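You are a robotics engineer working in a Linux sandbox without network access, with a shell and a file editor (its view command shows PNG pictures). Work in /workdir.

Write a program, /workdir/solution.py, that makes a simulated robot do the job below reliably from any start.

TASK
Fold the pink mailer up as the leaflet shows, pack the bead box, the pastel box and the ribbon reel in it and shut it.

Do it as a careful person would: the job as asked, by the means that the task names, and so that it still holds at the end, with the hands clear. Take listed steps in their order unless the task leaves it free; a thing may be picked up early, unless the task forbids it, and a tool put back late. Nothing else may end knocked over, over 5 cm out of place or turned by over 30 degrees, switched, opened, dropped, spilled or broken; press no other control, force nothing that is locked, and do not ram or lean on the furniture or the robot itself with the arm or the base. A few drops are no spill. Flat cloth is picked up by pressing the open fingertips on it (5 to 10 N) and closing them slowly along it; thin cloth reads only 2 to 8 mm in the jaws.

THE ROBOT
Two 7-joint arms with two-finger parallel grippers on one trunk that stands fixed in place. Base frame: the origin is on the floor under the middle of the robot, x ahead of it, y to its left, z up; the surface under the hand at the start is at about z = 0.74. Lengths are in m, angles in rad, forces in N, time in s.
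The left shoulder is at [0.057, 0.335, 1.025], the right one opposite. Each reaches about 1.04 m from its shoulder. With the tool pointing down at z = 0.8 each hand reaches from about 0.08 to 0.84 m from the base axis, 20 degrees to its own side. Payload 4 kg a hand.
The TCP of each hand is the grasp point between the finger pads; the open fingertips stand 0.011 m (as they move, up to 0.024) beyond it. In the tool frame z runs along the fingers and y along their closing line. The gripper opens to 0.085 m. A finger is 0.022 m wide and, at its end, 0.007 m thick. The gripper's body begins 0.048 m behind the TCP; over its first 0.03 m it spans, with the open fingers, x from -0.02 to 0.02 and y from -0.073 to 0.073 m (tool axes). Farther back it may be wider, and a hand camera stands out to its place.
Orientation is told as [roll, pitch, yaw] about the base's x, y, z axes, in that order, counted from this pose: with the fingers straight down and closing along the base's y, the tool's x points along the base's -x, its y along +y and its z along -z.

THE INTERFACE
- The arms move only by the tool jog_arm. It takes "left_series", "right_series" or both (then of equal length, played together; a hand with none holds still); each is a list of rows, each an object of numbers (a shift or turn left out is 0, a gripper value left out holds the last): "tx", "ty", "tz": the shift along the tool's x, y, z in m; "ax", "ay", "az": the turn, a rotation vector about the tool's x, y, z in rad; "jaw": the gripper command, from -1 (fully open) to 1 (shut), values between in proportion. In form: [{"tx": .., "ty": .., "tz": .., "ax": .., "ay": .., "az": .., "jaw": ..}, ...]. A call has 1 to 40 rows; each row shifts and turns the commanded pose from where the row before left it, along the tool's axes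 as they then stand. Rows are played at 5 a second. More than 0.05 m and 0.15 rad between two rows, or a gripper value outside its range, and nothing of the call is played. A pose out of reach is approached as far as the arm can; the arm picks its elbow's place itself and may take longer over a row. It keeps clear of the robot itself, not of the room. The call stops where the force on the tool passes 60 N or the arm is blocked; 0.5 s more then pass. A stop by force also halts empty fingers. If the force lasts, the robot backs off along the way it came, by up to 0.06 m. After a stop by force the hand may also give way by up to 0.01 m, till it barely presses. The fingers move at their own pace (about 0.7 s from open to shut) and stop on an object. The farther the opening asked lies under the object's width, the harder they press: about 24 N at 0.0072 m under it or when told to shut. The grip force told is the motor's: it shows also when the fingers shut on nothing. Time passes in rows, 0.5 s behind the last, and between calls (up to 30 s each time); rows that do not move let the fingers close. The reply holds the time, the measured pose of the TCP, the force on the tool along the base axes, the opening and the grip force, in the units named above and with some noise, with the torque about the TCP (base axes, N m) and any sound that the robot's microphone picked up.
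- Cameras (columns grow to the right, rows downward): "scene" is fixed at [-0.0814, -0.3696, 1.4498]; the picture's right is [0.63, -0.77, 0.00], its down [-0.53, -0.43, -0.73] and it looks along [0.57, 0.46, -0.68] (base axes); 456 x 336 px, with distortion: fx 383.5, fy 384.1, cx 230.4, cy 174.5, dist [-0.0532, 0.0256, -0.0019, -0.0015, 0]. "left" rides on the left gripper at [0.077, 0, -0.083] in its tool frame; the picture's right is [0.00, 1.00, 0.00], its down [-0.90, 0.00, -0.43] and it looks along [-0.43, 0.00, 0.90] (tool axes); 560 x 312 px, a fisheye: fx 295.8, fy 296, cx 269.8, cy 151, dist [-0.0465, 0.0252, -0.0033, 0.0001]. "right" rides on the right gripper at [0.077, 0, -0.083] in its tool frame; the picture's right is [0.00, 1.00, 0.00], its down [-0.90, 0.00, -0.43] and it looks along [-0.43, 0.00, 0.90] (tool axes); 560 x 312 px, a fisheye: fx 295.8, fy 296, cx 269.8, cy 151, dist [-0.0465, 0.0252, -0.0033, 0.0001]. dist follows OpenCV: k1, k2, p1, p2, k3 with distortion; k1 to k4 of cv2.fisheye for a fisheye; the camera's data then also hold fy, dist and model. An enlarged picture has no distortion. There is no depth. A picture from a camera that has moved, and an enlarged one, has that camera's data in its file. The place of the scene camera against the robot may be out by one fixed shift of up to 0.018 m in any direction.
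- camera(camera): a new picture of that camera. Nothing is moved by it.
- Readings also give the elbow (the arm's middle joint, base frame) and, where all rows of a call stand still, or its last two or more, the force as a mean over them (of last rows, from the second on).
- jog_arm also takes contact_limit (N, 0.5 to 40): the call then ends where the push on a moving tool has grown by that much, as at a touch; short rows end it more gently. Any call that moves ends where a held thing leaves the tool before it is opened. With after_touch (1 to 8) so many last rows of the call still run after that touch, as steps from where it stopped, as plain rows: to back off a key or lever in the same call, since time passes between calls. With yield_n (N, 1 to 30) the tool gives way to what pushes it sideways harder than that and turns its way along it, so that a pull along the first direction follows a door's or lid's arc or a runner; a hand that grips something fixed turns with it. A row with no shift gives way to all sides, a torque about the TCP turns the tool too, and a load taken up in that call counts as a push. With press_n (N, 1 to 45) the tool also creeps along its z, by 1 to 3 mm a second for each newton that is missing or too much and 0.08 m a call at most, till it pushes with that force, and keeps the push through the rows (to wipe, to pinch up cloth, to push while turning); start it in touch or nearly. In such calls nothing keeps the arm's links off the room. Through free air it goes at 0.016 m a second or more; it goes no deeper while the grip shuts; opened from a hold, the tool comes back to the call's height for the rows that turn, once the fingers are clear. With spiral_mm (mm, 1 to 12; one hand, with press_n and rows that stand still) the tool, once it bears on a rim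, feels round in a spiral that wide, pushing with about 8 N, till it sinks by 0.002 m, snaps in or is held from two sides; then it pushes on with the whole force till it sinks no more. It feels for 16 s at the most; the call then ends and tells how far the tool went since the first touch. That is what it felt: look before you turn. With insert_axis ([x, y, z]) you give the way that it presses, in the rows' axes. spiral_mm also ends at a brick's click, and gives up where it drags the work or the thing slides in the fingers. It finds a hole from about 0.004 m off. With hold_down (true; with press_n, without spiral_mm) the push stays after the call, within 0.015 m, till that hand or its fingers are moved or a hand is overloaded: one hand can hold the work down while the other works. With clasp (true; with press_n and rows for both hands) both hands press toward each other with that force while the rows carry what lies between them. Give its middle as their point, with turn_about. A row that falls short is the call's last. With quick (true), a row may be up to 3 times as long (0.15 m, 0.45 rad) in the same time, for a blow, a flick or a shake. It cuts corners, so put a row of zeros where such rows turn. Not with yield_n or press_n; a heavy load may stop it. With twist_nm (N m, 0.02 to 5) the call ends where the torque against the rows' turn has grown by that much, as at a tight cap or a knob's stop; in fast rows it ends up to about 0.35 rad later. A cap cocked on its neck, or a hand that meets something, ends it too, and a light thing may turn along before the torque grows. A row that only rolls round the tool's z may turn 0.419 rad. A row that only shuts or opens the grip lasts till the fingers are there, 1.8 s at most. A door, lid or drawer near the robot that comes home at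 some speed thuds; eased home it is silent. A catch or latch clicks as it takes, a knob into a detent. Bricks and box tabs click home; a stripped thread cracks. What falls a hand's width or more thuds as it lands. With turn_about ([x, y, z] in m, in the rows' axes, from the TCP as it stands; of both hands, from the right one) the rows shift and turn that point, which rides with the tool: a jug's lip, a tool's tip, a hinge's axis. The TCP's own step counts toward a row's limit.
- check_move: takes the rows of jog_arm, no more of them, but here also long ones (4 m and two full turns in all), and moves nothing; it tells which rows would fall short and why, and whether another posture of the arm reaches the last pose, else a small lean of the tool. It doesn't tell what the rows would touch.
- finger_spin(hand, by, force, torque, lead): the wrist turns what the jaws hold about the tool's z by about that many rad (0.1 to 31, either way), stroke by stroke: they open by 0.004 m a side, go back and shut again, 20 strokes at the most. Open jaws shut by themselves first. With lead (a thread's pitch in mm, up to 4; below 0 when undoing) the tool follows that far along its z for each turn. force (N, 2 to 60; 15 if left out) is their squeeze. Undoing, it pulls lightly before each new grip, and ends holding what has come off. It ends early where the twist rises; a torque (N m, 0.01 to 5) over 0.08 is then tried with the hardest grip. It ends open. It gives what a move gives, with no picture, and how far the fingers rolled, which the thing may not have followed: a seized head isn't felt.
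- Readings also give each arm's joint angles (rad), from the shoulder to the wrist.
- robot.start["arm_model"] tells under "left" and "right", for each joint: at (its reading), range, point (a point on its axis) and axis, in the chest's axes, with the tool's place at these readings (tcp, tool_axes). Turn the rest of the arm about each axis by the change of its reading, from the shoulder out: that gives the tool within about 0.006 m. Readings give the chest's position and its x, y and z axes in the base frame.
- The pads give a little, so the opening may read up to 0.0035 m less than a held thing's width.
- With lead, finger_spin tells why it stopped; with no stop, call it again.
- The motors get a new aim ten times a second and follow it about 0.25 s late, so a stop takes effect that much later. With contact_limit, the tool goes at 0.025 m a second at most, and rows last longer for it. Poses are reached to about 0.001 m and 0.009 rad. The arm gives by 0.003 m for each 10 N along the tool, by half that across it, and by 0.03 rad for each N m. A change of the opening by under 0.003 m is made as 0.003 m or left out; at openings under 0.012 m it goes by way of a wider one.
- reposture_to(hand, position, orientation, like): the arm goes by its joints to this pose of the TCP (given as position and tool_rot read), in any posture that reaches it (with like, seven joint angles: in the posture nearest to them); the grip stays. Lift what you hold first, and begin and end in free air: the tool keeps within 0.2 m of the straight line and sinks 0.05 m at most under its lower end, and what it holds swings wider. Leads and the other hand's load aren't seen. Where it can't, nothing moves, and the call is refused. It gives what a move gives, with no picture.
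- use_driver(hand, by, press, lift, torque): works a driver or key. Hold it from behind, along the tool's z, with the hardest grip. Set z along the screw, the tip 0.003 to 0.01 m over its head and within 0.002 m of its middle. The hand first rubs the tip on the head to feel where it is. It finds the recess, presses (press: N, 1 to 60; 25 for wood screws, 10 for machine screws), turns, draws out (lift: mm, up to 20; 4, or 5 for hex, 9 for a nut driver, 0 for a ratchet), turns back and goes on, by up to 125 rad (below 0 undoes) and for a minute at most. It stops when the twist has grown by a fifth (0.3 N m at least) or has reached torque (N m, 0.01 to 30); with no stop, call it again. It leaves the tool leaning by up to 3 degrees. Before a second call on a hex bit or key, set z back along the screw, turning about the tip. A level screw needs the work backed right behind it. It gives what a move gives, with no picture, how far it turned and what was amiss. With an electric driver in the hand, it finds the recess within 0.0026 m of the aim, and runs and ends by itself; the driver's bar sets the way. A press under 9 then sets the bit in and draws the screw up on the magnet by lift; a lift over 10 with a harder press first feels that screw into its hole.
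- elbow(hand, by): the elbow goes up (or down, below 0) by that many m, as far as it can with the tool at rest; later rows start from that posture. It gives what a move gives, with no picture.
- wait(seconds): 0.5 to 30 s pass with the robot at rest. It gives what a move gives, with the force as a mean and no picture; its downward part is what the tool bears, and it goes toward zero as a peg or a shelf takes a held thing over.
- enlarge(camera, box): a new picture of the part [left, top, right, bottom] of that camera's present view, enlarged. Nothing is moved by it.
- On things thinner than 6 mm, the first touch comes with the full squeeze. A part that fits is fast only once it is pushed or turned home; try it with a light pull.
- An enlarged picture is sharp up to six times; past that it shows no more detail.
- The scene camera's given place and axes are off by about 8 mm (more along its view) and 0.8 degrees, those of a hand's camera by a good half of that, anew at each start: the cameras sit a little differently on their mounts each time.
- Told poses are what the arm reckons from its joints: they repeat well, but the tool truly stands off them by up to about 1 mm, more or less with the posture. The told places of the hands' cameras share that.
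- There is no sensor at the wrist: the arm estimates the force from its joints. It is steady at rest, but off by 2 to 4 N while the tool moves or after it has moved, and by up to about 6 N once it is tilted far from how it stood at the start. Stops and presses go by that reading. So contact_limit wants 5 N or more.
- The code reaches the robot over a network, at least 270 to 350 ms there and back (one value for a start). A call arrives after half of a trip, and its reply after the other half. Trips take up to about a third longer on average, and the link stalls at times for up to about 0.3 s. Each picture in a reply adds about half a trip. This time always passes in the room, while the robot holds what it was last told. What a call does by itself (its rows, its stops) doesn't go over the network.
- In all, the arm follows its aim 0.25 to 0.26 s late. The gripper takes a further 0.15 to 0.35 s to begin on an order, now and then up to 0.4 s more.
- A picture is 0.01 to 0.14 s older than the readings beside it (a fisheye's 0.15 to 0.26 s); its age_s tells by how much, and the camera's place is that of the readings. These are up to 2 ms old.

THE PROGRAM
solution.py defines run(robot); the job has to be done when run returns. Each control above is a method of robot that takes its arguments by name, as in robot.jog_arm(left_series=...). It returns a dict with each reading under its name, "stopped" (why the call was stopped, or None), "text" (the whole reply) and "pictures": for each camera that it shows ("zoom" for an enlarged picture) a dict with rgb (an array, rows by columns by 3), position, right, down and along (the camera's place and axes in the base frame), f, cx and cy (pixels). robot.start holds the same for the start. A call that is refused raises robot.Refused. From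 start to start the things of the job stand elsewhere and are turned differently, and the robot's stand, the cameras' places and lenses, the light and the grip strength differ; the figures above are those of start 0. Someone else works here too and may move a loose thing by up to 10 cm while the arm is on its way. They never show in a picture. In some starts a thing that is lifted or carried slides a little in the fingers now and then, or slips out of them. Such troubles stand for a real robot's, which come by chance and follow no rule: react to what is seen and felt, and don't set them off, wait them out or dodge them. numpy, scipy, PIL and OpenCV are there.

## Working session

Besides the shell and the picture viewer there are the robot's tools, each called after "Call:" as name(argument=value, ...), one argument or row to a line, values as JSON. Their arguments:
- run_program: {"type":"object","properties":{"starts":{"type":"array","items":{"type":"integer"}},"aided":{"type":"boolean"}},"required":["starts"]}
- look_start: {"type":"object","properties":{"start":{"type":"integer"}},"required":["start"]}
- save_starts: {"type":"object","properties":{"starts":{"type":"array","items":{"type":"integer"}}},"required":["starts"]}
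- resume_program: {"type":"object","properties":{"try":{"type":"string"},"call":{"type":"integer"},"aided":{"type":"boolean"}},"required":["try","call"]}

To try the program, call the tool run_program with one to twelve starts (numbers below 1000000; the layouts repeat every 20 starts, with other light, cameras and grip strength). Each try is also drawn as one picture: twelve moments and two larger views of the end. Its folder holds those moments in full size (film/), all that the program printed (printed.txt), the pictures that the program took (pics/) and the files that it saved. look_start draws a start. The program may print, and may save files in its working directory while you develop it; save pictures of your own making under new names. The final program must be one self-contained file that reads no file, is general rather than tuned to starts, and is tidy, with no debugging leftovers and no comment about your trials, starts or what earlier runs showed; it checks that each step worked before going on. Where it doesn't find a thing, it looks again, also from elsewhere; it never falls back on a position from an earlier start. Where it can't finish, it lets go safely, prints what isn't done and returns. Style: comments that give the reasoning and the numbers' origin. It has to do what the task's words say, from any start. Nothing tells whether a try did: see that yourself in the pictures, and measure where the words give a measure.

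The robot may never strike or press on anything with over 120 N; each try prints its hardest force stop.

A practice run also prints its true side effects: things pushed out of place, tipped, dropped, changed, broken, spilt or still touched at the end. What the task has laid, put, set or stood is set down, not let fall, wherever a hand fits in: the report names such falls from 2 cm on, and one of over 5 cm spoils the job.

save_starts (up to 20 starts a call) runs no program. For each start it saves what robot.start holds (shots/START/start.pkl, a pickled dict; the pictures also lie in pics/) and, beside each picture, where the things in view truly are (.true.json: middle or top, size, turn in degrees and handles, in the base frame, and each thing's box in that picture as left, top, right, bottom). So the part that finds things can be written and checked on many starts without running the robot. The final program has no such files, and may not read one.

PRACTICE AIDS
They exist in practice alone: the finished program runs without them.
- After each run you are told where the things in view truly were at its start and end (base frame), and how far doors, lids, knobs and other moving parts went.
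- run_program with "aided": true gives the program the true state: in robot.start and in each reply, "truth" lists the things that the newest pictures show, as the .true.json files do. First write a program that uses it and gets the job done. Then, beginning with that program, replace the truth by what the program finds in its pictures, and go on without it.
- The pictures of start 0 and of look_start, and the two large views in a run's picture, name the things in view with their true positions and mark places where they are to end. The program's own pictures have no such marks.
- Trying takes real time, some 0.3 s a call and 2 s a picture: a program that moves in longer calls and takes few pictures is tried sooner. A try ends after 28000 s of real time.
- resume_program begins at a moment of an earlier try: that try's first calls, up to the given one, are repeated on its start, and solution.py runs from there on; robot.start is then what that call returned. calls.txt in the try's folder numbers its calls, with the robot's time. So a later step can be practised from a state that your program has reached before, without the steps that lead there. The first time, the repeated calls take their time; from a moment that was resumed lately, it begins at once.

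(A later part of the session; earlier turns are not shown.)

```bash
cd /workdir && cat src/d_job.py; cat dev/mk.sh dev/wrap.py dev/m1.py dev/m4.py dev/fake.py
```

```text
# ---------------------------------------------------------------------------------------------
# Making room
# ---------------------------------------------------------------------------------------------

def cage_corner(yaw):
    """The blank's inside corner that lies farthest to the left at this turn."""
    return max(((sx, sy) for sx in (1, -1) for sy in (1, -1)), key=lambda c: (yawed(yaw) @ (71 * c[0], 151 * c[1], 0))[1])


def slide_stops(box, x, y):
    """The blank's way to (x, y) and yaw 0, in legs of a quarter turn at most.

    It is moved before it is turned, as only the goal is known to leave room for the lid to swing.
    Crosswise it stays 40 mm farther from the table's edge, to keep the near finger on the table.
    """
    start = vec(box.x, box.y, box.yaw)
    if abs(box.yaw) > 95:
        legs = [[start, vec(x + 40, y, box.yaw), vec(x + 40, y, np.sign(box.yaw) * 90)]]
        legs.append([legs[0][-1], vec(x, y, 0)])
    else:
        legs = [[start, vec(x + ramp(abs(box.yaw), (30, 90), (0, 40)), y, box.yaw), vec(x, y, 0)]]
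    return [[a + (b - a) * t for a, b in zip(leg, leg[1:]) for t in np.linspace(0, 1, 11)[1:]] for leg in legs]


def taken_up(chart, box, flat, upright):
    """For each square of the map, how far it is from all that the card or a low hand will yet sweep."""
    swept = np.zeros(chart.points.shape[:2], np.uint8)

    def mark(points):
        cv2.fillPoly(swept, [np.round(chart.cells(points)[:, ::-1]).astype(np.int32)], 1)

    def mark_band(near, far, half):
        mark(vec((near, -half), (far, -half), (far, half), (near, half)) + (0, upright[1]))

    if box.folds.get("back", 0) < 60:
        for stop in [(box.x, box.y, box.yaw)] + sum(slide_stops(box, *flat), []):
            blank = Mailer(*stop, 0)
            for *_, outline in PANELS.values():
                mark(blank.point(at_height(np.array(outline, float), 0)))
            mark(blank.point([(-100, -180, 0), (100, -180, 0), (100, 180, 0), (-100, 180, 0)]))
        mark_band(flat[0] - 150, flat[0], 165)
    mark_band(min(box.x, upright[0]) - 62, max(box.x, upright[0]) + 62, 230)
    mark_band(min(box.x, upright[0]) - 90, upright[0] + 135, 165)
    mark_band(upright[0] - 40, upright[0] + 25, 275)
    return ndimage.distance_transform_edt(swept == 0) * chart.CELL


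# ---------------------------------------------------------------------------------------------
# The job
# ---------------------------------------------------------------------------------------------

class Job(Folding):
    def __init__(self, robot):
        super().__init__(robot)
        self.cameras = {h: Camera() for h in HANDS}
        self.goods = [Good("bead box", "blue", 56, 42, (24, 42), lean=-18, tilt=17),
                      Good("ribbon reel", "red", 50, 50, (27, -29), lean=-18, tilt=-8, round_=True),
                      Good("pastel box", "green", 40, 70, (-28, -10))]
        self.bench = self.chart = self.flat = self.upright = self.looker = None

    def view(self, hand):
        return View(self.arms.picture(hand), self.cameras[hand])

    def overview(self, height=1080):
        """Both hands look down from three sides, which also tells a camera's shift from a thing's."""
        pictures = []
        for p in (pose(400, 130, height, 0, (22, 0)), pose(470, 160, height, 90, (0, 18)), pose(540, 130, height, 180, (-10, 0))):
            self.arms.travel({h: [mirrored(p, SIDE[h])] for h in HANDS})
            pictures += [(h, self.arms.picture(h)) for h in HANDS]
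        self.arms.travel({h: [mirrored(pose(450, 250, 1020, 20), SIDE[h])] for h in HANDS})
        return pictures

    def views_around(self, height=1080):
        self.retire(*HANDS)
        return [View(p, self.cameras[h]) for h, p in self.overview(height)]

    def survey(self):
        for h in HANDS:
            self.arms.straighten(h, mirrored(pose(450, 250, 1000, 30), SIDE[h]))
        for height in (1080, 1040, 1100):
            pictures = self.overview(height)
            for h, camera in self.cameras.items():
                camera.balance([p for hand, p in pictures if hand == h])
            views = [View(p, self.cameras[h]) for h, p in pictures]
            share, *guess = TableMap(views, 740).find_blank()

            def shape_of(values):
                self.cameras["left"].mount[:], self.cameras["right"].mount[:] = values[4:10], values[10:]
                return mailer_shape(Mailer(*values[:4]))

            values, fitting = fit_outline(views, "pink", shape_of, np.r_[guess, 740, np.zeros(12)],
                                          [30, 30, 10, 1] + [4, 4, 4, 0.4, 0.4, 0.4] * 2)
            shape_of(values)
            self.note("survey share %.2f fitting %d table %.1f" % (share, fitting, values[3]))
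            if share > 0.4 and fitting > 400:
                break
        else:
            raise Trouble("the flat mailer was not found")
        self.box = Mailer(values[0], values[1], wrap(values[2]), values[3])
        self.chart = TableMap(views, self.box.table)
        self.bench = self.chart.find_bench()
        self.find_goods(views)

    def find_goods(self, views):
        """Updates the goods on the table, and returns those that were seen."""
        shape = mailer_shape(self.box)
        chart = TableMap([v.without(shape) for v in views], self.box.table)
        allowed = (self.bench.inside(chart.points) > -10) & (self.bench.from_leaflet(chart.points) > 0)
        return [good for good in self.goods if find_good(good, chart, allowed)]

    def lying(self):
        return [good for good in self.goods if good.place is not None and not good.packed]

    def station(self, hand, p):
        """A pose beside the mailer that doesn't turn with it."""
        return Mailer(self.box.x, self.box.y, 0, self.box.table).base(p, SIDE[hand])

    def look(self, doubts=(), both_ways=False):
        """The other hand looks down on the mailer; updates it and the goods."""
        hand, own = self.hand("other"), self.hand("own")
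        above = pose(10 if self.box.folds.get("back", 0) > 60 else -45, 25, 330)
        for _ in range(3):
            views = []
            for p in [pose(-40, 25, 330, 180)] * both_ways + [above]:
                aside = self.arms.aim[own] if self.arms.holding else self.station(own, REST)
                self.arms.travel({hand: [self.station(hand, p)], own: [aside]})
                views.append(self.view(hand))
            seen, misfit = track_mailer(views, self.box, self.bench, doubts)
            self.note("look %s misfit %.3f" % (vec(seen.x, seen.y, seen.yaw), misfit), seen=seen)
            if misfit < 0.1 and np.hypot(seen.x - self.box.x, seen.y - self.box.y) < 30:
                break
            if misfit > 0.1 and not self.arms.holding:
                seen, misfit = track_mailer(self.views_around(), self.box, self.bench, doubts)
                self.note("far look %s misfit %.3f" % (vec(seen.x, seen.y, seen.yaw), misfit), seen=seen)
            if misfit < 0.15:
                self.box = seen
        else:
            raise Trouble("the mailer is not as it was left")
        self.box, self.looker = seen, hand
        on_table = self.find_goods(views[-1:])
        if min(self.clicks.values()) >= 2:
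            for good in self.goods:
                good.packed = lies_inside(good, views[-1], seen) or good.packed and good not in on_table

    def retire(self, *hands):
        """Takes hands up and to their own sides."""
        ways = {}
        for h in hands:
            p = self.arms.aim[h].copy()
            p[2], p[6] = max(p[2], self.box.table + 130), 0
            behind = p[0] > self.box.x + 70 and p[2] < self.box.table + 250
            ways[h] = [p] + (self.round_the_lid(h, p) if behind else []) + [self.station(h, REST)]
        self.arms.travel(ways)

    def back_off(self):
        """Sets down what is held, opens, and draws the hands out along their fingers."""
        arms = self.arms
        held, arms.holding = arms.holding, {}
        for hand in sorted((self.hand("own"), self.hand("other")), key=lambda h: h in held):
            if hand in held:
                arms.feel(hand, shifted(arms.aim[hand], z=self.box.table - arms.aim[hand][2]))
            p = arms.at[hand]
            if p[2] < self.box.table + 240:
                gap = min(p[6] + 16, 85) if p[6] > 1.5 else 0
                out = withdrawn(p, 70, gap)
                arms.play({hand: [shifted(p, z=1, gap=gap)] * 3 + [out, shifted(out, z=40)]}, step=15)
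        self.retire(*HANDS)

    # Handling the goods

    def strain(self, p, good):
        """How awkward a pose is: turned from the wrist's easy yaw, at the end of its reach, or near other things."""
        if not -30 <= p[3] * self.side <= 290:
            return np.inf
        shapes = [g.shape(*g.place, g.yaw, self.box.table) for g in self.lying() if g is not good]
        card = [r.mean(axis=0) + (r - r.mean(axis=0)) * k for r in mailer_shape(self.box)[1::2] for k in (0.3, 0.65, 1)]
        balls, radii = hand_balls(shifted(p, gap=min(p[6] + 24, 85)))
        room = np.minimum(cKDTree(np.vstack(sum(shapes, card))).query(balls)[0],
                          self.bench.from_leaflet(balls, balls[:, 2] - self.box.table)) - radii
        span = wrist_span(p, self.side)
        return abs(p[3] * self.side - 25) + np.hypot(*p[4:6]) + 10 * max(285 - span, span - 690, 0) + 60 * max(4 - room.min(), 0)

    def best_grip(self, good, for_packing):
        return min(good.grips(self.box.table, for_packing), key=lambda p: self.strain(p, good))

    def hover(self, good, yaw, height):
        """A pose from which the camera sees a good beside the fingers, leaning as far as the reach needs."""
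        upright = pose(*(good.place + 25 * vec(cos(yaw), sin(yaw))), self.box.table + height, yaw)
        outward = upright[:3] - SHOULDER * (1, self.side, 1)
        across = vec(-outward[1], outward[0], 0) / np.hypot(*outward[:2])
        leaning = [swung(upright, vec(*good.place, self.box.table), across, a) for a in (0, -8, 8, -16, 16, -24, 24)]
        return next((p for p in leaning if 285 < wrist_span(p, self.side) < 690), upright)

    def spot(self, good, for_packing):
        """Brings the hand of its side over a good, and looks till it lies where it was expected."""
        for attempt in range(6):
            if good.place is None and good not in self.find_goods(self.views_around(1080 - 20 * attempt)):
                continue
            self.side = 1 if good.place[1] > self.box.y else -1
            hand, expected = self.hand("own"), good.place
            yaw = self.best_grip(good, for_packing)[3]
            high = self.hover(good, yaw, 130)
            way = self.round_the_lid(hand, high)[::-1] if high[0] > self.box.x - 20 else []
            self.retire(*HANDS)
            self.arms.travel({hand: way + [high, self.hover(good, yaw, 95)]})
            if good not in self.find_goods([self.view(hand)]):
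                good.place = None
            elif np.linalg.norm(good.place - expected) < 25:
                self.note("%s at %s yaw %.0f" % (good.name, good.place, good.yaw), good=good)
                return
        raise Trouble("the %s was not found" % good.name)

    def move_aside(self, good):
        """Puts a good on the nearest free place on its side where it is easily taken again."""
        self.spot(good, False)
        points, start, grip = self.chart.points, good.place, self.best_grip(good, False)
        room = np.minimum.reduce(
            [taken_up(self.chart, self.box, self.flat, self.upright) - 12, self.bench.inside(points) - 8,
             self.bench.from_leaflet(points) - 45, points[..., 0] - 300, 690 - points[..., 0], (points[..., 1] - self.box.y) * self.side - 120]
            + [np.linalg.norm(points - g.place, axis=-1) - g.radius - 28 for g in self.lying() if g is not good]) - good.radius
        place = points.reshape(-1, 2)[(np.linalg.norm(points - start, axis=-1) - 50 * np.minimum(room, 0)).argmin()]
        moved = shifted(grip, *(place - start))
        turns = [swung(moved, vec(*place, 0), (0, 0, 1), a) for a in range(-150, 151, 30)]
        down = shifted(min(turns, key=lambda p: self.strain(p, good)), gap=grip[6] - 9)
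        self.take(good, grip)
        self.arms.travel({self.hand("own"): [shifted(down, z=32), shifted(down, z=12)]})
        self.set_down(down, 8)
        good.place, good.yaw = place, good.yaw + down[3] - grip[3]
        self.arms.travel({self.hand("own"): [shifted(self.arms.aim[self.hand("own")], z=40)]})
        self.retire(self.hand("own"))

    def go_watched(self, way):
        """The own hand goes in short legs, between which the other sees whether the mailer still stands there."""
        for start, end in zip([self.aim("own")] + way, way):
            legs = int(np.linalg.norm(end[:3] - start[:3]) / 60) + 1
            for leg in range(legs):
                self.go(own=[start + (end - start) * (leg + 1) / legs])
                share = vacated(self.view(self.hand("other")), self.box, self.arms.at[self.hand("own")])
                self.note("vacated %.3f at %s" % (share, self.aim("own")[:3]))
                if share > 0.05:
                    return False
        return True

    def pack(self, good):
        self.spot(good, True)
        if self.strain(self.best_grip(good, True), good) > 450:
            self.move_aside(good)
            self.spot(good, True)
        self.take(good, self.best_grip(good, True))
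        for _ in range(3):
            self.go(other=[WATCH])
            if self.go_watched(self.way_in(good)):
                return self.put_in(good)
            p = self.aim("own")
            p[2] = max(p[2], 95 if p[1] < 160 else 0)
            self.go(own=[p, shifted(p, y=max(300 - p[1], 0))])
            self.look()
        raise Trouble("the mailer does not stay in its place")

    # The order of work

    def in_the_way(self, flat, upright):
        free = taken_up(self.chart, self.box, flat, upright)
        return [good for good in self.lying() if self.chart.look_up(free, good.place[None])[0] < good.radius]

    def choose_place(self):
        """The blank lies with room for a finger before it and the leaflet behind; the box stands in easy reach."""
        x = min(self.bench.near + 165, self.bench.foot - END_X - 22)
        self.flat, self.upright = min(
            ((vec(x, y), vec(max(450, x), y)) for y in range(-60, 61, 10)),
            key=lambda places: len(self.in_the_way(*places)) + abs(places[0][1]) / 200 + 10 * (self.bench.inside(places[0] - (0, 180)) < 0))
        self.note("plan %s %s %s" % (self.flat, self.upright, [g.name for g in self.in_the_way(self.flat, self.upright)]))

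    def set_right(self):
        """Deals with one thing that would hinder the next step, if there is any."""
        box = self.box
        place = self.upright if box.folds.get("back", 0) > 60 else self.flat
        astray = np.abs(vec(box.x, box.y) - place).max() > 16 or abs(box.yaw) > 5
        in_the_way = self.in_the_way(self.flat, self.upright) if min(self.clicks.values()) < 2 else []
        if in_the_way:
            self.move_aside(in_the_way[0])
        elif astray and box.folds.get("front", 0) < 30:
            self.slide_blank(slide_stops(box, *place)[0])
        elif astray and box.folds["front"] > 65 and box.folds.get("lid", 0) < 20:
            self.carry(*place)
        else:
            return False
        return True

    def stage(self, what, side, step, done, doubts=(), both_ways=False):
        """Does a step, and does it over, till a look shows that it has worked."""
        tries = 0
        for _ in range(16):
            try:
                self.side = side
                if self.looker != self.hand("other"):
                    self.look(doubts if tries else (), both_ways and tries > 0)
                if done():
                    return
                if tries == 5:
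                    break
                self.looker = None
                if not self.set_right():
                    tries += 1
                    step()
            except (Trouble, self.arms.robot.Refused) as trouble:
                print("Trouble with %s: %s." % (what, trouble))
                self.note("trouble: %s" % trouble)
                self.looker = None
                self.back_off()
        raise Trouble(what + " could not be done")

    def bent(self, least, *names):
        return lambda: all(self.box.folds.get(name, 0) > least for name in names)

    def fold(self):
        self.stage("the front wall", 1, self.front_wall, self.bent(72, "front"), [{"front": a} for a in (3, 25, 50, 81)])
        self.stage("the back wall", 1, self.back_wall, self.bent(78, "back"), [{"back": a} for a in (3, 30, 58, 88)])
        for h in HANDS:
            ears = h + " front ear", h + " back ear"
            self.stage("the %s ears" % h, SIDE[h], self.ears, self.bent(55, *ears),
                       [dict(zip(ears, angles)) for angles in ((80, 5), (5, 80), (5, 5))], both_ways=True)
        for h in HANDS[::-1]:
            parts = h + " outer", h + " top", h + " inner"
            self.stage("the %s side wall" % h, SIDE[h], self.side_wall, lambda: self.clicks[h] >= 2 and self.box.folds[h + " outer"] > 80,
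                       [dict(zip(parts, angles)) for angles in ((3, 3, 3), (45, 15, 3), (50, 45, 55))])

    def shut(self):
        def flaps():
            self.pinch_front()
            if self.box.folds.get("tuck", 0) < 35:
                self.tuck()
            if self.box.folds.get(self.hand("own") + " wing", 0) < 70:
                self.wing()
            self.unpinch()

        def lid():
            if self.box.folds.get("lid", 0) > 76:
                self.press_lid()
            elif self.lower_lid():
                self.tuck_in()
            else:
                for self.side in (1, -1):
                    self.retire(*HANDS)
                    self.pinch_front()
                    self.wing()
                    self.unpinch()

        self.stage("the tuck flap and left wing", 1, flaps, lambda: self.bent(35, "tuck")() and self.bent(70, "left wing")(),
                   [{"tuck": 3}, {"left wing": 3}, {"left wing": 45}])
        self.stage("the right wing", -1, flaps, self.bent(70, "right wing"), [{"right wing": 3}, {"right wing": 45}])
        self.stage("the lid", -1, lid, lambda: self.pressed and self.box.folds["lid"] > 82,
                   [{"lid": a, "tuck": 60} for a in (3, 30, 54)])

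    def all(self):
        self.survey()
        self.choose_place()
        self.fold()
        for good in self.goods:
            side = -1 if good.place is None or good.place[1] > self.box.y else 1
            self.stage("the " + good.name, side, lambda: self.pack(good), lambda: good.packed)
        self.shut()
        self.retire(*HANDS)
#!/bin/bash
# mk.sh main.py : builds solution.py for a dev run
cd /workdir; cat src/[a-y]_*.py dev/wrap.py dev/$1 > solution.py; python3 -m py_compile solution.py


import os, pickle
np.set_printoptions(precision=1, suppress=True, linewidth=170)
START = int(os.getcwd().split('start')[-1].split('_')[0]) if 'start' in os.getcwd() else 0
VAR = START // 20
def ab(n): return ''.join(w[0] for w in n.split()).upper() if n != 'lid' else 'LID'


class Dev(Job):
    def __init__(self, robot):
        super().__init__(robot)
        self.truth = {}; self.n = -1; self.shown = {}; self.rec = []
        a = self.arms
        read = a.read
        def reading(reply):
            for t in reply.get('truth') or []:
                self.truth[t['name']] = t
            if False and reply.get('stopped') and 'as was asked' not in reply['stopped'] and 'left the tool' not in reply['stopped']: print('   STOP', self.n + 1, reply['stopped'][:110])
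            r = read(reply); self.n += 1
            with open('log.txt', 'a') as f:
                f.write(f"{self.n} t={reply.get('clock')} " + ' | '.join(f"{h[0].upper()} aim {a.aim[h]} off {a.at[h]-a.aim[h]} f {a.force[h]} q {np.round(reply.get(h+'_joint angles', 0), 1)}" for h in HANDS) + ' | ' + self.state() + '\n      ' + ' / '.join(l for l in reply.get('text', '').split('\n') if not any(l.startswith(k) for k in ('left_', 'right_', 'left joints', 'right joints', 'chest', 'clock', 'truth')))[:400] + '\n')
            for h, p in (reply.get('pictures') or {}).items():
                if self.n > 0 and p and self.box: pickle.dump((h, p, self.cameras[h].mount, self.cameras[h].cast, vars(self.box), self.truth), open(f'view{self.n:03d}.pkl', 'wb'))
            return r
        a.read = reading
        reading(robot.start)

    def state(self):
        m = self.truth.get('pink mailer')
        if not m: return ''
        return (f"M {m['centre'][0]*1000:.0f},{m['centre'][1]*1000:.0f},{m['centre'][2]*1000-741:.0f} y{wrap(m['yaw']+90):.0f} t{m['tilt']} | "
              + ' '.join(f"{ab(n[12:])}{t['now']:.0f}" for n, t in sorted(self.truth.items()) if 'now' in t and 'mailer' in n and abs(t['now']) > 2.5 and (abs(t['now'] - 90) > 4.6 or n.endswith(('lid', 'flap', 'back wall')))))

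    def note(self, tag, seen=None, good=None):
        a = self.arms; f = lambda h: ','.join(f'{v:.0f}' for v in a.force[h])
        extra = ''
        if seen: extra = ' || ' + ' '.join(f'{ab(n)}{v:.0f}' for n, v in seen.folds.items() if v not in (0, 90))
        if good and good.name in self.truth: t = self.truth[good.name]; extra = f" || true {np.array(t['centre'])*1e3} {t['yaw']}"
        with open('notes.txt', 'a') as o:
            o.write(f"#{self.n} {tag} t={a.reply.get('clock')} fL {f('left')} fR {f('right')} | {self.state()}{extra}\n")
        with open(f'state{self.n:03d}.pkl', 'wb') as o:
            if seen: pickle.dump(dict(box=vars(seen), clicks=self.clicks, aim=a.aim, side=self.side, bench=vars(self.bench), cams={h: vars(c) for h, c in self.cameras.items()},
                                 goods=[(g.place, g.yaw, g.packed) for g in self.goods], flat=getattr(self, 'flat', None), upright=getattr(self, 'upright', None)), o)
        if not seen: os.remove(f'state{self.n:03d}.pkl')


def guarded(robot, body):
    j = Dev(robot)
    try:
        body(j)
    except Trouble as e:
        import traceback
        print('TROUBLE', e, [f'{t.name}:{t.lineno}' for t in traceback.extract_tb(e.__traceback__)][2:]); j.note('at trouble')
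def run(robot): guarded(robot, Job.all)
def restore(j, path):
    S = pickle.load(open(path, 'rb'))
    j.box = Mailer(0, 0, 0, 0); vars(j.box).update(S['box']); j.clicks = S['clicks']; j.bench = Bench(**S['bench'])
    for h in HANDS:
        vars(j.cameras[h]).update(S['cams'][h]); j.arms.aim[h] = S['aim'][h].copy()
    j.arms.read(j.arms.robot.wait(seconds=0.5))
    for g, (p, y, k) in zip(j.goods, S['goods']): g.place, g.yaw, g.packed = p, y, k
    j.flat, j.upright, j.side = S['flat'], S['upright'], S['side']
    j.chart = TableMap([], j.box.table)
def body(j):
    restore(j, '/workdir/runs/037_start111/state163.pkl')
    for good in j.goods:
        side = -1 if good.place is None or good.place[1] > j.box.y else 1
        j.stage("the " + good.name, side, lambda: j.pack(good), lambda: good.packed)
def run(robot): guarded(robot, body)
# runs solution.py against the kinematic stand-in: fake.py layout [y] [-v]
import sys,os,json,glob; sys.path.insert(0,'/workdir/dev'); sys.path.insert(0,'/workdir'); os.chdir('/tmp')
import chk, solution as S, numpy as np
L=int(sys.argv[1]); T={}
for f in glob.glob(f'/workdir/shots/{L}/pics/*.true.json'):
    for t in json.load(open(f))['things']: T[t['name']]=t
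B=json.load(open('/workdir/dev/bench.json'))[str(L)]
F=chk.Fake(740.5); F.leaf=B[2:]
S.Arms.check_grips=lambda s:None
S.Folding.touch=lambda s,r,depth=25:(s.work(**{r:[S.shifted(s.aim(r),z=-{36:24}.get(depth,9 if r=='own' else 12))]}),s.at(r)[2])[1]
def feel(s,h,t,limit=6):
    s.play({h:[t]},step=4); return limit!=8
S.Arms.feel=feel
def note(self,tag,**k):
    F.tag=tag
    if 'plan' in tag or 'trouble' in tag: print(L,tag)
def survey(s):
    for h in S.HANDS: s.arms.straighten(h,S.mirrored(S.pose(450,250,1000,30),S.SIDE[h]))
    s.overview(); m=T['pink mailer']; s.box=S.Mailer(m['centre'][0]*1e3,m['centre'][1]*1e3,S.wrap(m['yaw']+90),740)
    s.chart=S.TableMap([],740); s.bench=S.Bench(0,*B)
    for g in s.goods: g.place=np.array(T[g.name]['centre'][:2])*1e3; g.yaw=T[g.name]['yaw']+90*('pastel' in g.name); g.fit=1
S.Dev.note=note; S.Dev.survey=survey; S.Dev.view=lambda s,h:None
S.track_mailer=lambda v,b,bench,d=():(b,0); S.Job.find_goods=lambda s,v:s.lying(); S.lies_inside=lambda g,v,b:g.place is None
S.vacated=lambda v,b,h:0
take=S.Folding.take
def tk(s,g,p):
    rep=F.rep
    def r(*a):
        o=rep(*a); k=s.hand('own')+'_finger_gap'; o[k]=max(o[k],p[6]/1000); return o
    F.rep=r; take(s,g,p); F.rep=rep
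S.Folding.take=tk
if len(sys.argv)>2:
    mr=S.Job.choose_place
    def m(s):
        mr(s); s.flat[1]=s.upright[1]=float(sys.argv[2])
    S.Job.choose_place=m
def fw(s):
    F.push=True; fw0(s); F.push=False
fw0=S.Folding.front_wall; S.Folding.front_wall=fw
rep0=F.rep
def rep1(*a):
    o=rep0(*a); o['heard']='click, click'
    if getattr(F,'push',0) and F.tag.startswith('bite'): o['left_force']=[-15,0,0]
    return o
F.rep=rep1
if os.environ.get("CATCH"):
    ll=S.Folding.lower_lid; pl=S.Arms.play
    def ll2(s):
        first=not hasattr(s,"c"); s.c=1
        if first: S.Arms.play=lambda a,w,step=40,turn=7.5,**o:(pl(a,{h:x[:3] for h,x in w.items()},step,turn,**o),"x")[1] if o.get("contact_limit")==14 else pl(a,w,step,turn,**o)
        r=ll(s); S.Arms.play=pl; return r
    S.Folding.lower_lid=ll2
S.run(F); print('time',round(F.clock),'calls',F.n)
```

```bash
cd /workdir && dev/mk.sh m4.py && grep -n "163" runs/037_start111/calls.txt | head -3; sed -n 1,200p runs/037_start111/notes.txt | tail -32 | cut -c1-220
```

```text
163:163 411.0 s camera
#246 trouble: the mailer is not as it was left t=589.7 fL 1,-2,1 fR 1,1,1 | M 372,111,0 y-11 t0 | BW90 LID28
#249 look [353.8 137.2  -2.5] misfit 0.310 t=None fL 0,-1,0 fR 1,-0,1 | M 372,111,0 y-11 t0 | BW90 LID28 || 
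#260 far look [370.7 111.5 -10.7] misfit 0.287 t=620.6 fL 1,-1,1 fR 1,0,2 | M 372,111,0 y-11 t0 | BW90 LID28 || 
#260 trouble: the mailer is not as it was left t=620.6 fL 1,-1,1 fR 1,0,2 | M 372,111,0 y-11 t0 | BW90 LID28
#263 look [354.3 137.6  -2.1] misfit 0.309 t=None fL -0,0,1 fR -1,-0,-0 | M 372,111,0 y-11 t0 | BW90 LID28 || 
#274 far look [371.  111.6 -10.8] misfit 0.286 t=651.9 fL -0,-1,0 fR 1,0,-0 | M 372,111,0 y-11 t0 | BW90 LID28 || 
#274 trouble: the mailer is not as it was left t=651.9 fL -0,-1,0 fR 1,0,-0 | M 372,111,0 y-11 t0 | BW90 LID28
#277 look [353.9 138.8  -2.1] misfit 0.301 t=None fL -0,-1,1 fR -0,-2,2 | M 372,111,0 y-11 t0 | BW90 LID28 || 
#288 far look [370.7 111.4 -10.7] misfit 0.290 t=682.4 fL 0,0,-0 fR 2,0,-0 | M 372,111,0 y-11 t0 | BW90 LID28 || 
#288 trouble: the mailer is not as it was left t=682.4 fL 0,0,-0 fR 2,0,-0 | M 372,111,0 y-11 t0 | BW90 LID28
#291 look [355.1 139.1  -2.3] misfit 0.310 t=None fL 0,-1,-1 fR 1,-1,1 | M 372,111,0 y-11 t0 | BW90 LID28 || 
#302 far look [370.8 111.6 -10.8] misfit 0.288 t=713.0 fL 1,-2,1 fR -0,1,2 | M 372,111,0 y-11 t0 | BW90 LID28 || 
#302 trouble: the mailer is not as it was left t=713.0 fL 1,-2,1 fR -0,1,2 | M 372,111,0 y-11 t0 | BW90 LID28
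#305 look [353.8 137.7  -2.2] misfit 0.311 t=None fL 0,1,0 fR 1,-1,1 | M 372,111,0 y-11 t0 | BW90 LID28 || 
#316 far look [370.6 111.5 -10.6] misfit 0.287 t=743.1 fL -0,-1,-0 fR 1,1,1 | M 372,111,0 y-11 t0 | BW90 LID28 || 
#316 trouble: the mailer is not as it was left t=743.1 fL -0,-1,-0 fR 1,1,1 | M 372,111,0 y-11 t0 | BW90 LID28
#319 look [353.9 139.9  -2.2] misfit 0.302 t=None fL 0,-2,0 fR -1,0,1 | M 372,111,0 y-11 t0 | BW90 LID28 || 
#330 far look [370.8 111.6 -10.7] misfit 0.290 t=772.8 fL 0,-1,1 fR 2,1,1 | M 372,111,0 y-11 t0 | BW90 LID28 || 
#330 trouble: the mailer is not as it was left t=772.8 fL 0,-1,1 fR 2,1,1 | M 372,111,0 y-11 t0 | BW90 LID28
#333 look [353.8 137.5  -2.3] misfit 0.307 t=None fL -0,-1,2 fR 2,-1,1 | M 372,111,0 y-11 t0 | BW90 LID28 || 
#344 far look [370.8 111.7 -10.7] misfit 0.287 t=802.7 fL 0,-1,2 fR 2,3,1 | M 372,111,0 y-11 t0 | BW90 LID28 || 
#344 trouble: the mailer is not as it was left t=802.7 fL 0,-1,2 fR 2,3,1 | M 372,111,0 y-11 t0 | BW90 LID28
#347 look [353.  136.9  -2.4] misfit 0.313 t=None fL 0,-1,0 fR 1,1,2 | M 372,111,0 y-11 t0 | BW90 LID28 || 
#358 far look [370.9 111.7 -10.7] misfit 0.290 t=832.9 fL -0,-1,0 fR 2,2,2 | M 372,111,0 y-11 t0 | BW90 LID28 || 
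#358 trouble: the mailer is not as it was left t=832.9 fL -0,-1,0 fR 2,2,2 | M 372,111,0 y-11 t0 | BW90 LID28
#361 look [353.3 136.9  -2.3] misfit 0.310 t=None fL -1,0,0 fR 1,0,0 | M 372,111,0 y-11 t0 | BW90 LID28 || 
#372 far look [370.7 111.6 -10.8] misfit 0.288 t=863.2 fL 0,-1,1 fR 1,2,0 | M 372,111,0 y-11 t0 | BW90 LID28 || 
#372 trouble: the mailer is not as it was left t=863.2 fL 0,-1,1 fR 1,2,0 | M 372,111,0 y-11 t0 | BW90 LID28
#375 look [354.  138.2  -2.2] misfit 0.304 t=None fL 1,-0,1 fR 2,-2,1 | M 372,111,0 y-11 t0 | BW90 LID28 || 
#386 far look [370.9 111.4 -10.8] misfit 0.284 t=893.6 fL 1,-2,0 fR 2,1,1 | M 372,111,0 y-11 t0 | BW90 LID28 || 
#386 trouble: the mailer is not as it was left t=893.6 fL 1,-2,0 fR 2,1,1 | M 372,111,0 y-11 t0 | BW90 LID28
#387 at trouble t=899.3 fL 1,-1,-0 fR 3,-1,1 | M 372,111,0 y-11 t0 | BW90 LID28
```

Call:
resume_program(
  try="037_start111",
  call=163,
  aided=true,
)

```text
start 111: the program ran to its end; ended at 610 s after 137 calls; force stops 0; side effects: none; picture: runs/038_start111/film.png
truly, at the start (base frame, m): pink mailer middle [0.406, 0.041, 0.741], turned -82.0 degrees; bead box middle [0.427, -0.313, 0.749], turned 42.0 degrees; pink mailer inside top [0.41, 0.042, 0.743], turned -82.0 degrees; pastel box middle [0.556, 0.335, 0.748], turned -3.0 degrees; ribbon reel middle [0.59, -0.267, 0.749], turned 51.0 degrees; pink mailer right inner wall middle [0.431, -0.151, 0.741], turned to 0.0 degrees (shut 90.0, open 0.0); pink mailer right wall top middle [0.427, -0.117, 0.741], turned to 0.0 degrees (shut 90.0, open 0.0); pink mailer left back ear middle [0.479, 0.168, 0.741], turned to 0.0 degrees (shut 90.0, open 0.0); pink mailer left lid wing middle [0.57, 0.169, 0.741], turned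 to 0.0 degrees (shut 90.0, open 0.0); pink mailer right outer wall middle [0.422, -0.083, 0.741], turned to -0.0 degrees (shut 90.0, open 0.0); pink mailer right back ear middle [0.509, -0.062, 0.741], turned to 0.0 degrees (shut 90.0, open 0.0); pink mailer left wall top middle [0.384, 0.199, 0.741], turned to 0.0 degrees (shut 90.0, open 0.0); pink mailer left outer wall middle [0.389, 0.165, 0.741], turned to -0.0 degrees (shut 90.0, open 0.0); pink mailer left inner wall middle [0.38, 0.233, 0.741], turned to 0.0 degrees (shut 90.0, open 0.0); pink mailer back wall middle [0.495, 0.053, 0.741], turned to -0.0 degrees (shut 90.0, open 0.0); pink mailer lid middle [0.583, 0.065, 0.741], turned to -0.0 degrees (shut 90.0, open 0.0)
truly, at the end (base frame, m): pink mailer middle [0.451, 0.001, 0.741], turned -90.0 degrees; bead box middle [0.477, 0.042, 0.752], turned -180.0 degrees; pink mailer inside top [0.455, 0.001, 0.743], turned -90.0 degrees; pastel box middle [0.425, -0.008, 0.751], turned -90.0 degrees; ribbon reel middle [0.481, -0.028, 0.752], turned 81.0 degrees; pink mailer tuck flap middle [0.511, 0.001, 0.947], turned to 1.0 degrees (shut 90.0, open 0.0); pink mailer right lid wing middle [0.51, -0.105, 0.863], turned to 1.4 degrees (shut 90.0, open 0.0); pink mailer right wall top middle [0.451, -0.09, 0.805], turned to 86.1 degrees (shut 90.0, open 0.0); pink mailer right outer wall middle [0.451, -0.093, 0.773], turned to 89.6 degrees (shut 90.0, open 0.0); pink mailer right inner wall middle [0.451, -0.086, 0.774], turned to 93.3 degrees (shut 90.0, open 0.0); pink mailer lid middle [0.511, 0.001, 0.862], turned to 0.5 degrees (shut 90.0, open 0.0); pink mailer left lid wing middle [0.511, 0.106, 0.863], turned to 0.0 degrees (shut 90.0, open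 0.0); pink mailer front wall middle [0.392, 0.001, 0.773], turned to 89.9 degrees (shut 90.0, open 0.0); pink mailer back wall middle [0.511, 0.001, 0.773], turned to 89.5 degrees (shut 90.0, open 0.0); pink mailer left wall top middle [0.451, 0.091, 0.805], turned to 86.6 degrees (shut 90.0, open 0.0); pink mailer left inner wall middle [0.451, 0.087, 0.774], turned to 92.8 degrees (shut 90.0, open 0.0)
truly, parts that move: pink mailer right inner wall turns from 90 (shut) to 0 (open) degrees: 0 at the start, 0 to 109.8 on the way, 93.3 at the end; pink mailer right wall top turns from 90 (shut) to 0 (open) degrees: 0 at the start, 0 to 98.9 on the way, 86.1 at the end; pink mailer left back ear turns from 90 (shut) to 0 (open) degrees: 0 at the start, -38.5 to 158.9 on the way, 89.5 at the end; pink mailer left lid wing turns from 90 (shut) to 0 (open) degrees: 0 at the start, 0 to 0.1 on the way, 0 at the end; pink mailer right outer wall turns from 90 (shut) to 0 (open) degrees: -0 at the start, -0.1 to 90.4 on the way, 89.6 at the end; pink mailer right back ear turns from 90 (shut) to 0 (open) degrees: 0 at the start, -38.5 to 157.8 on the way, 89.5 at the end; pink mailer left wall top turns from 90 (shut) to 0 (open) degrees: 0 at the start, -0.1 to 99.4 on the way, 86.6 at the end; pink mailer left outer wall turns from 90 (shut) to 0 (open) degrees: -0 at the start, -0 to 90.4 on the way, 89.6 at the end
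```

```bash
cd /workdir && cut -c1-170 runs/038_start111/notes.txt; cat runs/038_start111/printed.txt | head
```

```text
#3 look [453.3  -0.3  -0.2] misfit 0.004 t=None fL 0,0,1 fR 1,-1,1 | M 452,0,0 y0 t0 | BW89 || 
#6 bead box at [ 427.3 -313.5] yaw 42 t=None fL 1,-0,1 fR 2,1,1 | M 452,0,0 y0 t0 | BW89 || true [ 427. -313.  749.] 42.0
#9 gripped 42.0 t=427.6 fL 0,-1,1 fR 2,-0,0 | M 452,0,0 y0 t0 | BW89
#13 vacated 0.000 at [-26.6 314.8  40.5] t=None fL 1,-0,0 fR 0,1,3 | M 452,0,0 y0 t0 | BW89
#15 vacated 0.000 at [-24.1 270.2  40.6] t=None fL 1,-0,0 fR 1,-0,2 | M 452,0,0 y0 t0 | BW89
#17 vacated 0.000 at [-21.6 224.9  40.6] t=None fL 1,-0,1 fR -0,0,2 | M 451,1,0 y0 t0 | BW89
#19 vacated 0.059 at [-19.1 180.3  40.5] t=None fL 1,-0,1 fR 1,0,2 | M 441,33,0 y0 t0 | BW89
#22 look [441.3  33.8  -0. ] misfit 0.001 t=None fL 0,1,1 fR 2,1,0 | M 441,33,0 y0 t0 | BW89 || 
#24 look [441.9  33.8  -0.1] misfit 0.005 t=None fL 1,-1,1 fR 2,1,1 | M 441,33,0 y0 t0 | BW89 || 
#27 vacated 0.000 at [ -8.3 334.1  40.6] t=None fL 1,-0,2 fR 2,2,1 | M 441,33,0 y0 t0 | BW89
#29 vacated 0.000 at [-19.6 280.2  40.7] t=None fL 1,-0,2 fR 1,2,2 | M 441,33,0 y0 t0 | BW89
#31 vacated 0.000 at [-19.6 280.   42.4] t=None fL 1,-0,2 fR 0,-1,-0 | M 441,33,0 y0 t0 | BW89
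#33 vacated 0.000 at [-17.4 224.7  42.1] t=None fL 1,0,2 fR 0,-2,0 | M 441,33,0 y0 t0 | BW89
#35 vacated 0.000 at [-15.3 169.9  42.2] t=None fL 1,0,2 fR -2,-2,-1 | M 441,33,0 y0 t0 | BW89
#37 vacated 0.000 at [-15.1 150.3  95.2] t=None fL 1,0,2 fR 2,-0,-1 | M 441,33,0 y0 t0 | BW89
#39 vacated 0.000 at [ -7.5 110.2  94.8] t=None fL 1,0,2 fR -0,-1,1 | M 441,33,0 y0 t0 | BW89
#41 vacated 0.000 at [-0.1 70.  94.8] t=None fL 1,0,2 fR -1,-1,-1 | M 441,33,0 y0 t0 | BW89
#43 vacated 0.000 at [ 9.4 14.9 96.2] t=None fL 0,0,2 fR -0,-3,-1 | M 441,33,0 y0 t0 | BW89
#45 vacated 0.000 at [ 18.6 -39.7  97.3] t=None fL 0,0,2 fR 1,-2,-1 | M 441,33,0 y0 t0 | BW89
#47 vacated 0.000 at [ 24.6 -39.4  59. ] t=None fL -0,0,1 fR 0,-1,0 | M 441,33,0 y0 t0 | BW89
#48 set down 0.6 t=477.4 fL -0,0,1 fR 1,-1,2 | M 440,33,0 y0 t0 | BW89
#52 look [442.6  33.1  -0.1] misfit 0.000 t=None fL 1,0,1 fR -1,-1,-0 | M 440,33,0 y0 t0 | BW89 || 
#58 look [453.2  -0.3   0. ] misfit 0.004 t=None fL 1,1,0 fR -1,0,0 | M 451,0,0 y0 t0 | BW90 || 
#61 ribbon reel at [ 589.  -266.7] yaw 0 t=None fL 0,-1,1 fR 1,-1,1 | M 451,0,0 y0 t0 | BW90 || true [ 590. -267.  749.] 51.0
#64 gripped 49.1 t=513.3 fL -0,-0,0 fR 2,-0,0 | M 451,0,0 y0 t0 | BW90
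#68 vacated 0.000 at [137.5 279.9  39.3] t=None fL -0,1,0 fR 1,0,1 | M 451,0,0 y0 t0 | BW90
#70 vacated 0.000 at [ 85.1 279.9  39.7] t=None fL -0,1,0 fR 2,0,1 | M 451,0,0 y0 t0 | BW90
#72 vacated 0.000 at [ 32.3 280.1  39.6] t=None fL -0,1,1 fR 2,-1,2 | M 451,0,0 y0 t0 | BW90
#74 vacated 0.000 at [-20.3 280.1  39.5] t=None fL -0,1,1 fR 1,0,-0 | M 451,0,0 y0 t0 | BW90
#76 vacated 0.000 at [-20.  280.1  41.7] t=None fL 0,1,0 fR 1,-3,0 | M 451,0,0 y0 t0 | BW90
#78 vacated 0.000 at [-17.4 224.9  41.9] t=None fL 0,1,0 fR 0,-0,0 | M 451,0,0 y0 t0 | BW90
#80 vacated 0.000 at [-15.1 169.8  41.9] t=None fL 0,1,0 fR -1,-1,1 | M 451,0,0 y0 t0 | BW90
#82 vacated 0.000 at [-14.9 150.   95.1] t=None fL 0,1,1 fR -0,-1,-0 | M 451,0,0 y0 t0 | BW90
#84 vacated 0.000 at [ -7.7 110.   94.9] t=None fL 1,1,0 fR -1,-1,1 | M 451,0,0 y0 t0 | BW90
#86 vacated 0.002 at [ 0.3 69.9 94.9] t=None fL 0,1,0 fR 0,-1,-0 | M 451,0,0 y0 t0 | BW90
#88 vacated 0.008 at [21.9 27.9 93.6] t=None fL 1,1,-0 fR -1,1,2 | M 451,0,0 y0 t0 | BW90
#90 vacated 0.008 at [27.5 27.7 55.7] t=None fL 0,1,-0 fR 1,-1,2 | M 451,0,0 y0 t0 | BW90
#91 set down 0.3 t=543.9 fL 0,1,-1 fR 1,-1,2 | M 451,1,0 y0 t0 | BW90
#95 look [453.6  -0.1   0.1] misfit 0.000 t=None fL -0,-0,2 fR 1,0,0 | M 451,1,0 y0 t0 | BW90 || 
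#97 look [453.5   1.6   0.1] misfit 0.000 t=None fL 0,-0,0 fR 2,-0,0 | M 451,1,0 y0 t0 | BW90 || 
#100 pastel box at [553.3 333.8] yaw 87 t=None fL 0,-1,0 fR 1,-1,0 | M 451,1,0 y0 t0 | BW90 || true [556. 335. 748.] -3.0
#103 gripped 69.9 t=567.6 fL -1,-1,3 fR 1,-2,0 | M 451,1,0 y0 t0 | BW90
#108 vacated 0.000 at [100.7 332.   34.1] t=None fL 0,-0,-0 fR 3,-3,-0 | M 451,1,0 y0 t0 | BW90
#110 vacated 0.000 at [ 60.6 314.7  34.3] t=None fL 1,-1,-0 fR 3,-2,-0 | M 451,1,0 y0 t0 | BW90
#112 vacated 0.000 at [ 20.8 297.5  34.3] t=None fL 1,-0,-0 fR 3,-2,-0 | M 451,1,0 y0 t0 | BW90
#114 vacated 0.000 at [-19.1 280.2  34.3] t=None fL -0,-1,1 fR 3,-2,-0 | M 451,1,0 y0 t0 | BW90
#116 vacated 0.000 at [-19.2 280.1  41.9] t=None fL 1,0,1 fR 3,-2,-0 | M 451,1,0 y0 t0 | BW90
#118 vacated 0.000 at [-17.2 225.2  41.6] t=None fL -0,0,-1 fR 3,-2,-0 | M 451,1,0 y0 t0 | BW90
#120 vacated 0.000 at [-15.2 170.   41.5] t=None fL 1,-0,-1 fR 3,-2,-1 | M 451,1,0 y0 t0 | BW90
#122 vacated 0.000 at [-14.9 149.9  95.3] t=None fL 0,-0,-1 fR 3,-2,-0 | M 451,1,0 y0 t0 | BW90
#124 vacated 0.000 at [ -7.5 110.1  94.8] t=None fL -0,1,0 fR 3,-2,-0 | M 451,1,0 y0 t0 | BW90
#126 vacated 0.001 at [ 0.1 70.  94.9] t=None fL 0,-0,-0 fR 3,-3,-0 | M 451,1,0 y0 t0 | BW90
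#128 vacated 0.002 at [-18.   30.2  90.1] t=None fL 0,-1,0 fR 3,-3,-0 | M 451,1,0 y0 t0 | BW90
#130 vacated 0.001 at [-35.7 -10.2  85.6] t=None fL 1,-1,1 fR 3,-2,-0 | M 451,1,0 y0 t0 | BW90
#132 vacated 0.001 at [-30.1 -10.1  47.7] t=None fL -0,-1,0 fR 3,-2,0 | M 451,1,0 y0 t0 | BW90
#133 set down 2.9 t=602.9 fL 0,-0,1 fR 3,-2,-0 | M 451,1,0 y0 t0 | BW90
#137 look [453.5   1.2   0.1] misfit 0.004 t=None fL 0,1,0 fR 1,-1,1 | M 451,1,0 y0 t0 | BW90 || 
```

```bash
cd /workdir && cat dev/chk.py
```

```text
# local geometry checker
import sys,numpy as np,cv2
sys.path.insert(0,'/workdir/dev'); sys.path.insert(0,'/workdir/src')
from a_base import *
import kin
from scipy.spatial import cKDTree
np.set_printoptions(precision=1,suppress=True,linewidth=170)
def boxpts(x0,x1,y0,y1,s0,s1,d=5):
    g=lambda a,b:np.linspace(a,b,max(2,int(abs(b-a)/d)+2))
    X,Y,S=np.meshgrid(g(x0,x1),g(y0,y1),g(s0,s1),indexing='ij')
    m=np.zeros(X.shape,bool); m[[0,-1]]=1; m[:,[0,-1]]=1; m[:,:,[0,-1]]=1
    return np.c_[X[m],Y[m],-S[m]]
_c={}
def hull(gap):
    gap=round(max(gap,0))
    if gap in _c: return _c[gap]
    g=gap/2; P=[]; back=23.6-tip_length(gap)
    for s in (1,-1):
        P+= [boxpts(-11,11,s*g,s*(g+7),0,5.5,3),boxpts(-11,11,s*g,s*(g+12.5),5.5,35,3)]
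        for t in np.arange(35,100-back,3.):
            w=np.interp(t,[35,45,88-back,105-back],[g+12.5,g+27,63+10*g/42.5,55+10*g/42.5]); x=np.interp(t,[40,41,60,61],[11,15,15,18])
            P.append(boxpts(-x,x,s*np.interp(t,[35,45,71-back],[g,g+2,8]),s*w,t,t+.1,5))
    tipn=sum(len(p) for p in P[:2])
    o=-back
    P+=[boxpts(-20,20,-40,40,71.6+o,125+o,7),boxpts(-56,0,-20,20,108+o,146+o,7),boxpts(0,97,-18,18,108+o,140+o,7),boxpts(0,78,-50,50,160+o,195+o,8)]
    a=np.arange(0,360,12.)
    for t in np.arange(112,380,10.): r=np.interp(t,[112,125,150,160],[30,37,37,45]); P.append(np.c_[r*cos(a),r*sin(a),np.full(len(a),-t-o)])
    _c[gap]=np.vstack(P); return _c[gap]
def cloud(p): return hull(p[6])@axes(p).T+p[:3]
def segd(P,poly):
    d=np.full(len(P),1e9); ins=np.zeros(len(P),bool)
    for a,b in zip(poly,np.roll(poly,-1,0)):
        e=b-a
        if e@e<1e-9: continue
        t=np.clip((P-a)@e/(e@e),0,1); d=np.minimum(d,np.linalg.norm(P-a-t[:,None]*e,axis=1))
        if a[1]!=b[1]: ins^=((a[1]>P[:,1])!=(b[1]>P[:,1]))&(P[:,0]<a[0]+(P[:,1]-a[1])*e[0]/e[1])
    return np.where(ins,0,d),ins,d
def clear(p,folds,skip_tip=0,thr=12):
    H=hull(p[6]); C=cloud(p)[-H[:,2]>=skip_tip]; S=-H[-H[:,2]>=skip_tip,2]; out={}
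    for n,(T,s) in panel_places(folds).items():
        L=(C-s)@T; m=np.abs(L[:,2]-1.5)<thr+2
        if not m.any(): continue
        d,ins,e=segd(L[m,:2],np.array(PANELS[n][3],float)); dz=np.abs(L[m,2]-1.5)-1.5
        D=np.where(ins,dz,np.hypot(d,np.maximum(dz,0))); i=D.argmin()
        if D[i]<thr: out[n]=(round(D[i]),round(S[m][i]))
    out['z']=round(C[S>30][:,2].min())
    return out
def hands(p,q): return round(cKDTree(cloud(p)).query(cloud(q))[0].min())
def render(items,folds,name,size=420,ctr=(20,0,80),sc=0.75):
    ims=[]
    for az,el in ((-90,89.9),(-90,0),(180,0),(-140,25)):
        f=-vec(cos(az)*cos(el),sin(az)*cos(el),sin(el)); r=np.cross(f,(0,0,1)); r/=np.linalg.norm(r); u=np.cross(r,f)
        pr=lambda P:np.c_[size/2+sc*(P-ctr)@r,size/2-sc*(P-ctr)@u].astype(np.int32)
        im=np.full((size,size,3),255,np.uint8)
        for p,col in zip(items,((200,120,0),(0,140,0),(0,0,0))):
            for x,y in pr(cloud(p)):
                if 0<=x<size and 0<=y<size: im[y,x]=col
        for n,(T,s) in panel_places(folds).items():
            cv2.polylines(im,[pr(np.c_[np.array(PANELS[n][3]),np.full(len(PANELS[n][3]),1.5)]@T.T+s)],True,(120,0,255),1,cv2.LINE_AA)
        ims.append(im)
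    im=np.hstack(ims)
    if name: cv2.imwrite(name,im)
    return im
class Fake:
    """kinematic stand-in: tracks rows with IK, reports reach and clearances"""
    class Refused(Exception): pass
    def __init__(s,floor=743.,verbose=True):
        s.q={h:kin.Q0[h].copy() for h in HANDS}; s.T={h:kin.fk(h,s.q[h])[:2] for h in HANDS}; s.gap={h:85. for h in HANDS}
        s.clock=0; s.n=0; s.stop_z=floor; s.verbose=verbose; s.start=s.rep(); s.tag=''
    def rep(s,stopped=None):
        r=dict(clock=s.clock,stopped=stopped,text='',pictures={},heard='click')
        for h in HANDS:
            p,R=s.T[h]; r[h+'_position']=list(p); r[h+'_tool_rot']=list(Rotation.from_matrix(R@FINGERS_DOWN).as_euler('xyz')); r[h+'_force']=[0,0,0]; r[h+'_torque']=[0,0,0]
            r[h+'_finger_gap']=s.gap[h]/1000; r[h+'_joint angles']=list(s.q[h]); r[h+'_gripper_force']=0
        return r
    def P(s,h):
        p,R=s.T[h]; return vec(*(p*1000+R[:,2]*tip_length(s.gap[h])),*attitude(R,0),s.gap[h])
    def reposture_to(s,hand,position,orientation,like):
        s.T[hand]=(np.array(position),Rotation.from_euler('xyz',orientation).as_matrix()@FINGERS_DOWN); s.q[hand],e,er=kin.ik(hand,*s.T[hand],np.array(like),it=40,null=0); s.clock+=2; s.n+=1
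        if e>1e-3: print('  reposture fails',hand)
        return s.rep()
    def wait(s,seconds): s.clock+=seconds; return s.rep()
    def camera(s,camera): r=s.rep(); r['pictures']={camera:None}; return r
    def jog_arm(s,left_series=None,right_series=None,**kw):
        ser={h:x for h,x in (('left',left_series),('right',right_series)) if x}; n=len(next(iter(ser.values()))); assert n<=40
        s.n+=1; worst={h:0 for h in ser}; hh=999; zz=999; tr=999; stopped=None; sh=999; j7=0; lf=999
        for i in range(n):
            for h,x in ser.items():
                r=x[i]; t=vec(*[r.get(k,0) for k in('tx','ty','tz')]); w=vec(*[r.get(k,0) for k in('ax','ay','az')])
                assert np.linalg.norm(t)<=.05 and (np.linalg.norm(w)<=.15 or (np.linalg.norm(t)<1e-6 and abs(w[2])<=.419)),(r,s.tag)
                p,R=s.T[h]; s.T[h]=(p+R@t,R@kin.rv(w)); s.gap[h]=42.5*(1-r['jaw']) if 'jaw' in r else s.gap[h]
                s.q[h],e,er=kin.ik(h,*s.T[h],s.q[h],it=12,null=0.2); worst[h]=max(worst[h],e*1000,er*300)
                W=(s.T[h][0]-.3095*s.T[h][1][:,2])*1000; sh=min(sh,np.linalg.norm(W-(58,335*SIDE[h],1025))); j7=max(j7,abs(s.q[h][6]))
                C=cloud(s.P(h)); zz=min(zz,C[-hull(s.gap[h])[:,2]>30,2].min()-740); tr=min(tr,np.hypot(C[:,0],C[:,1]).min())
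                if getattr(s,'leaf',None):
                    f,ly=s.leaf; lf=min(lf,np.maximum.reduce([(f+(C[:,2]-740)*.728-C[:,0])*.81,np.abs(C[:,1]-ly)-210,C[:,2]-1005]).min())
                if 'contact_limit' in kw and C[:,2].min()<s.stop_z and (R@t)[2]<-.001: stopped='touch as was asked'
            if i%2==0 or i==n-1: hh=min(hh,hands(s.P('left'),s.P('right')))
            s.clock+=.2
            if stopped: break
        s.clock+=.9
        flags=[f'IK {h} {worst[h]:.0f}' for h in ser if worst[h]>1]+[t for t,c in ((f'hands {hh}',hh<26),(f'low {zz:.0f}',zz<15),(f'trunk {tr:.0f}',tr<105),(f'shoulder {sh:.0f}',sh<255),(f'j7 {j7:.2f}',j7>2.97),(f'leaflet {lf:.0f}',lf<15)) if c]
        if flags and s.verbose: print(f'  call {s.n} {s.tag}:',', '.join(flags),*[f'{h[0]}{s.P(h).round()}' for h in ser])
        return s.rep(stopped)
```

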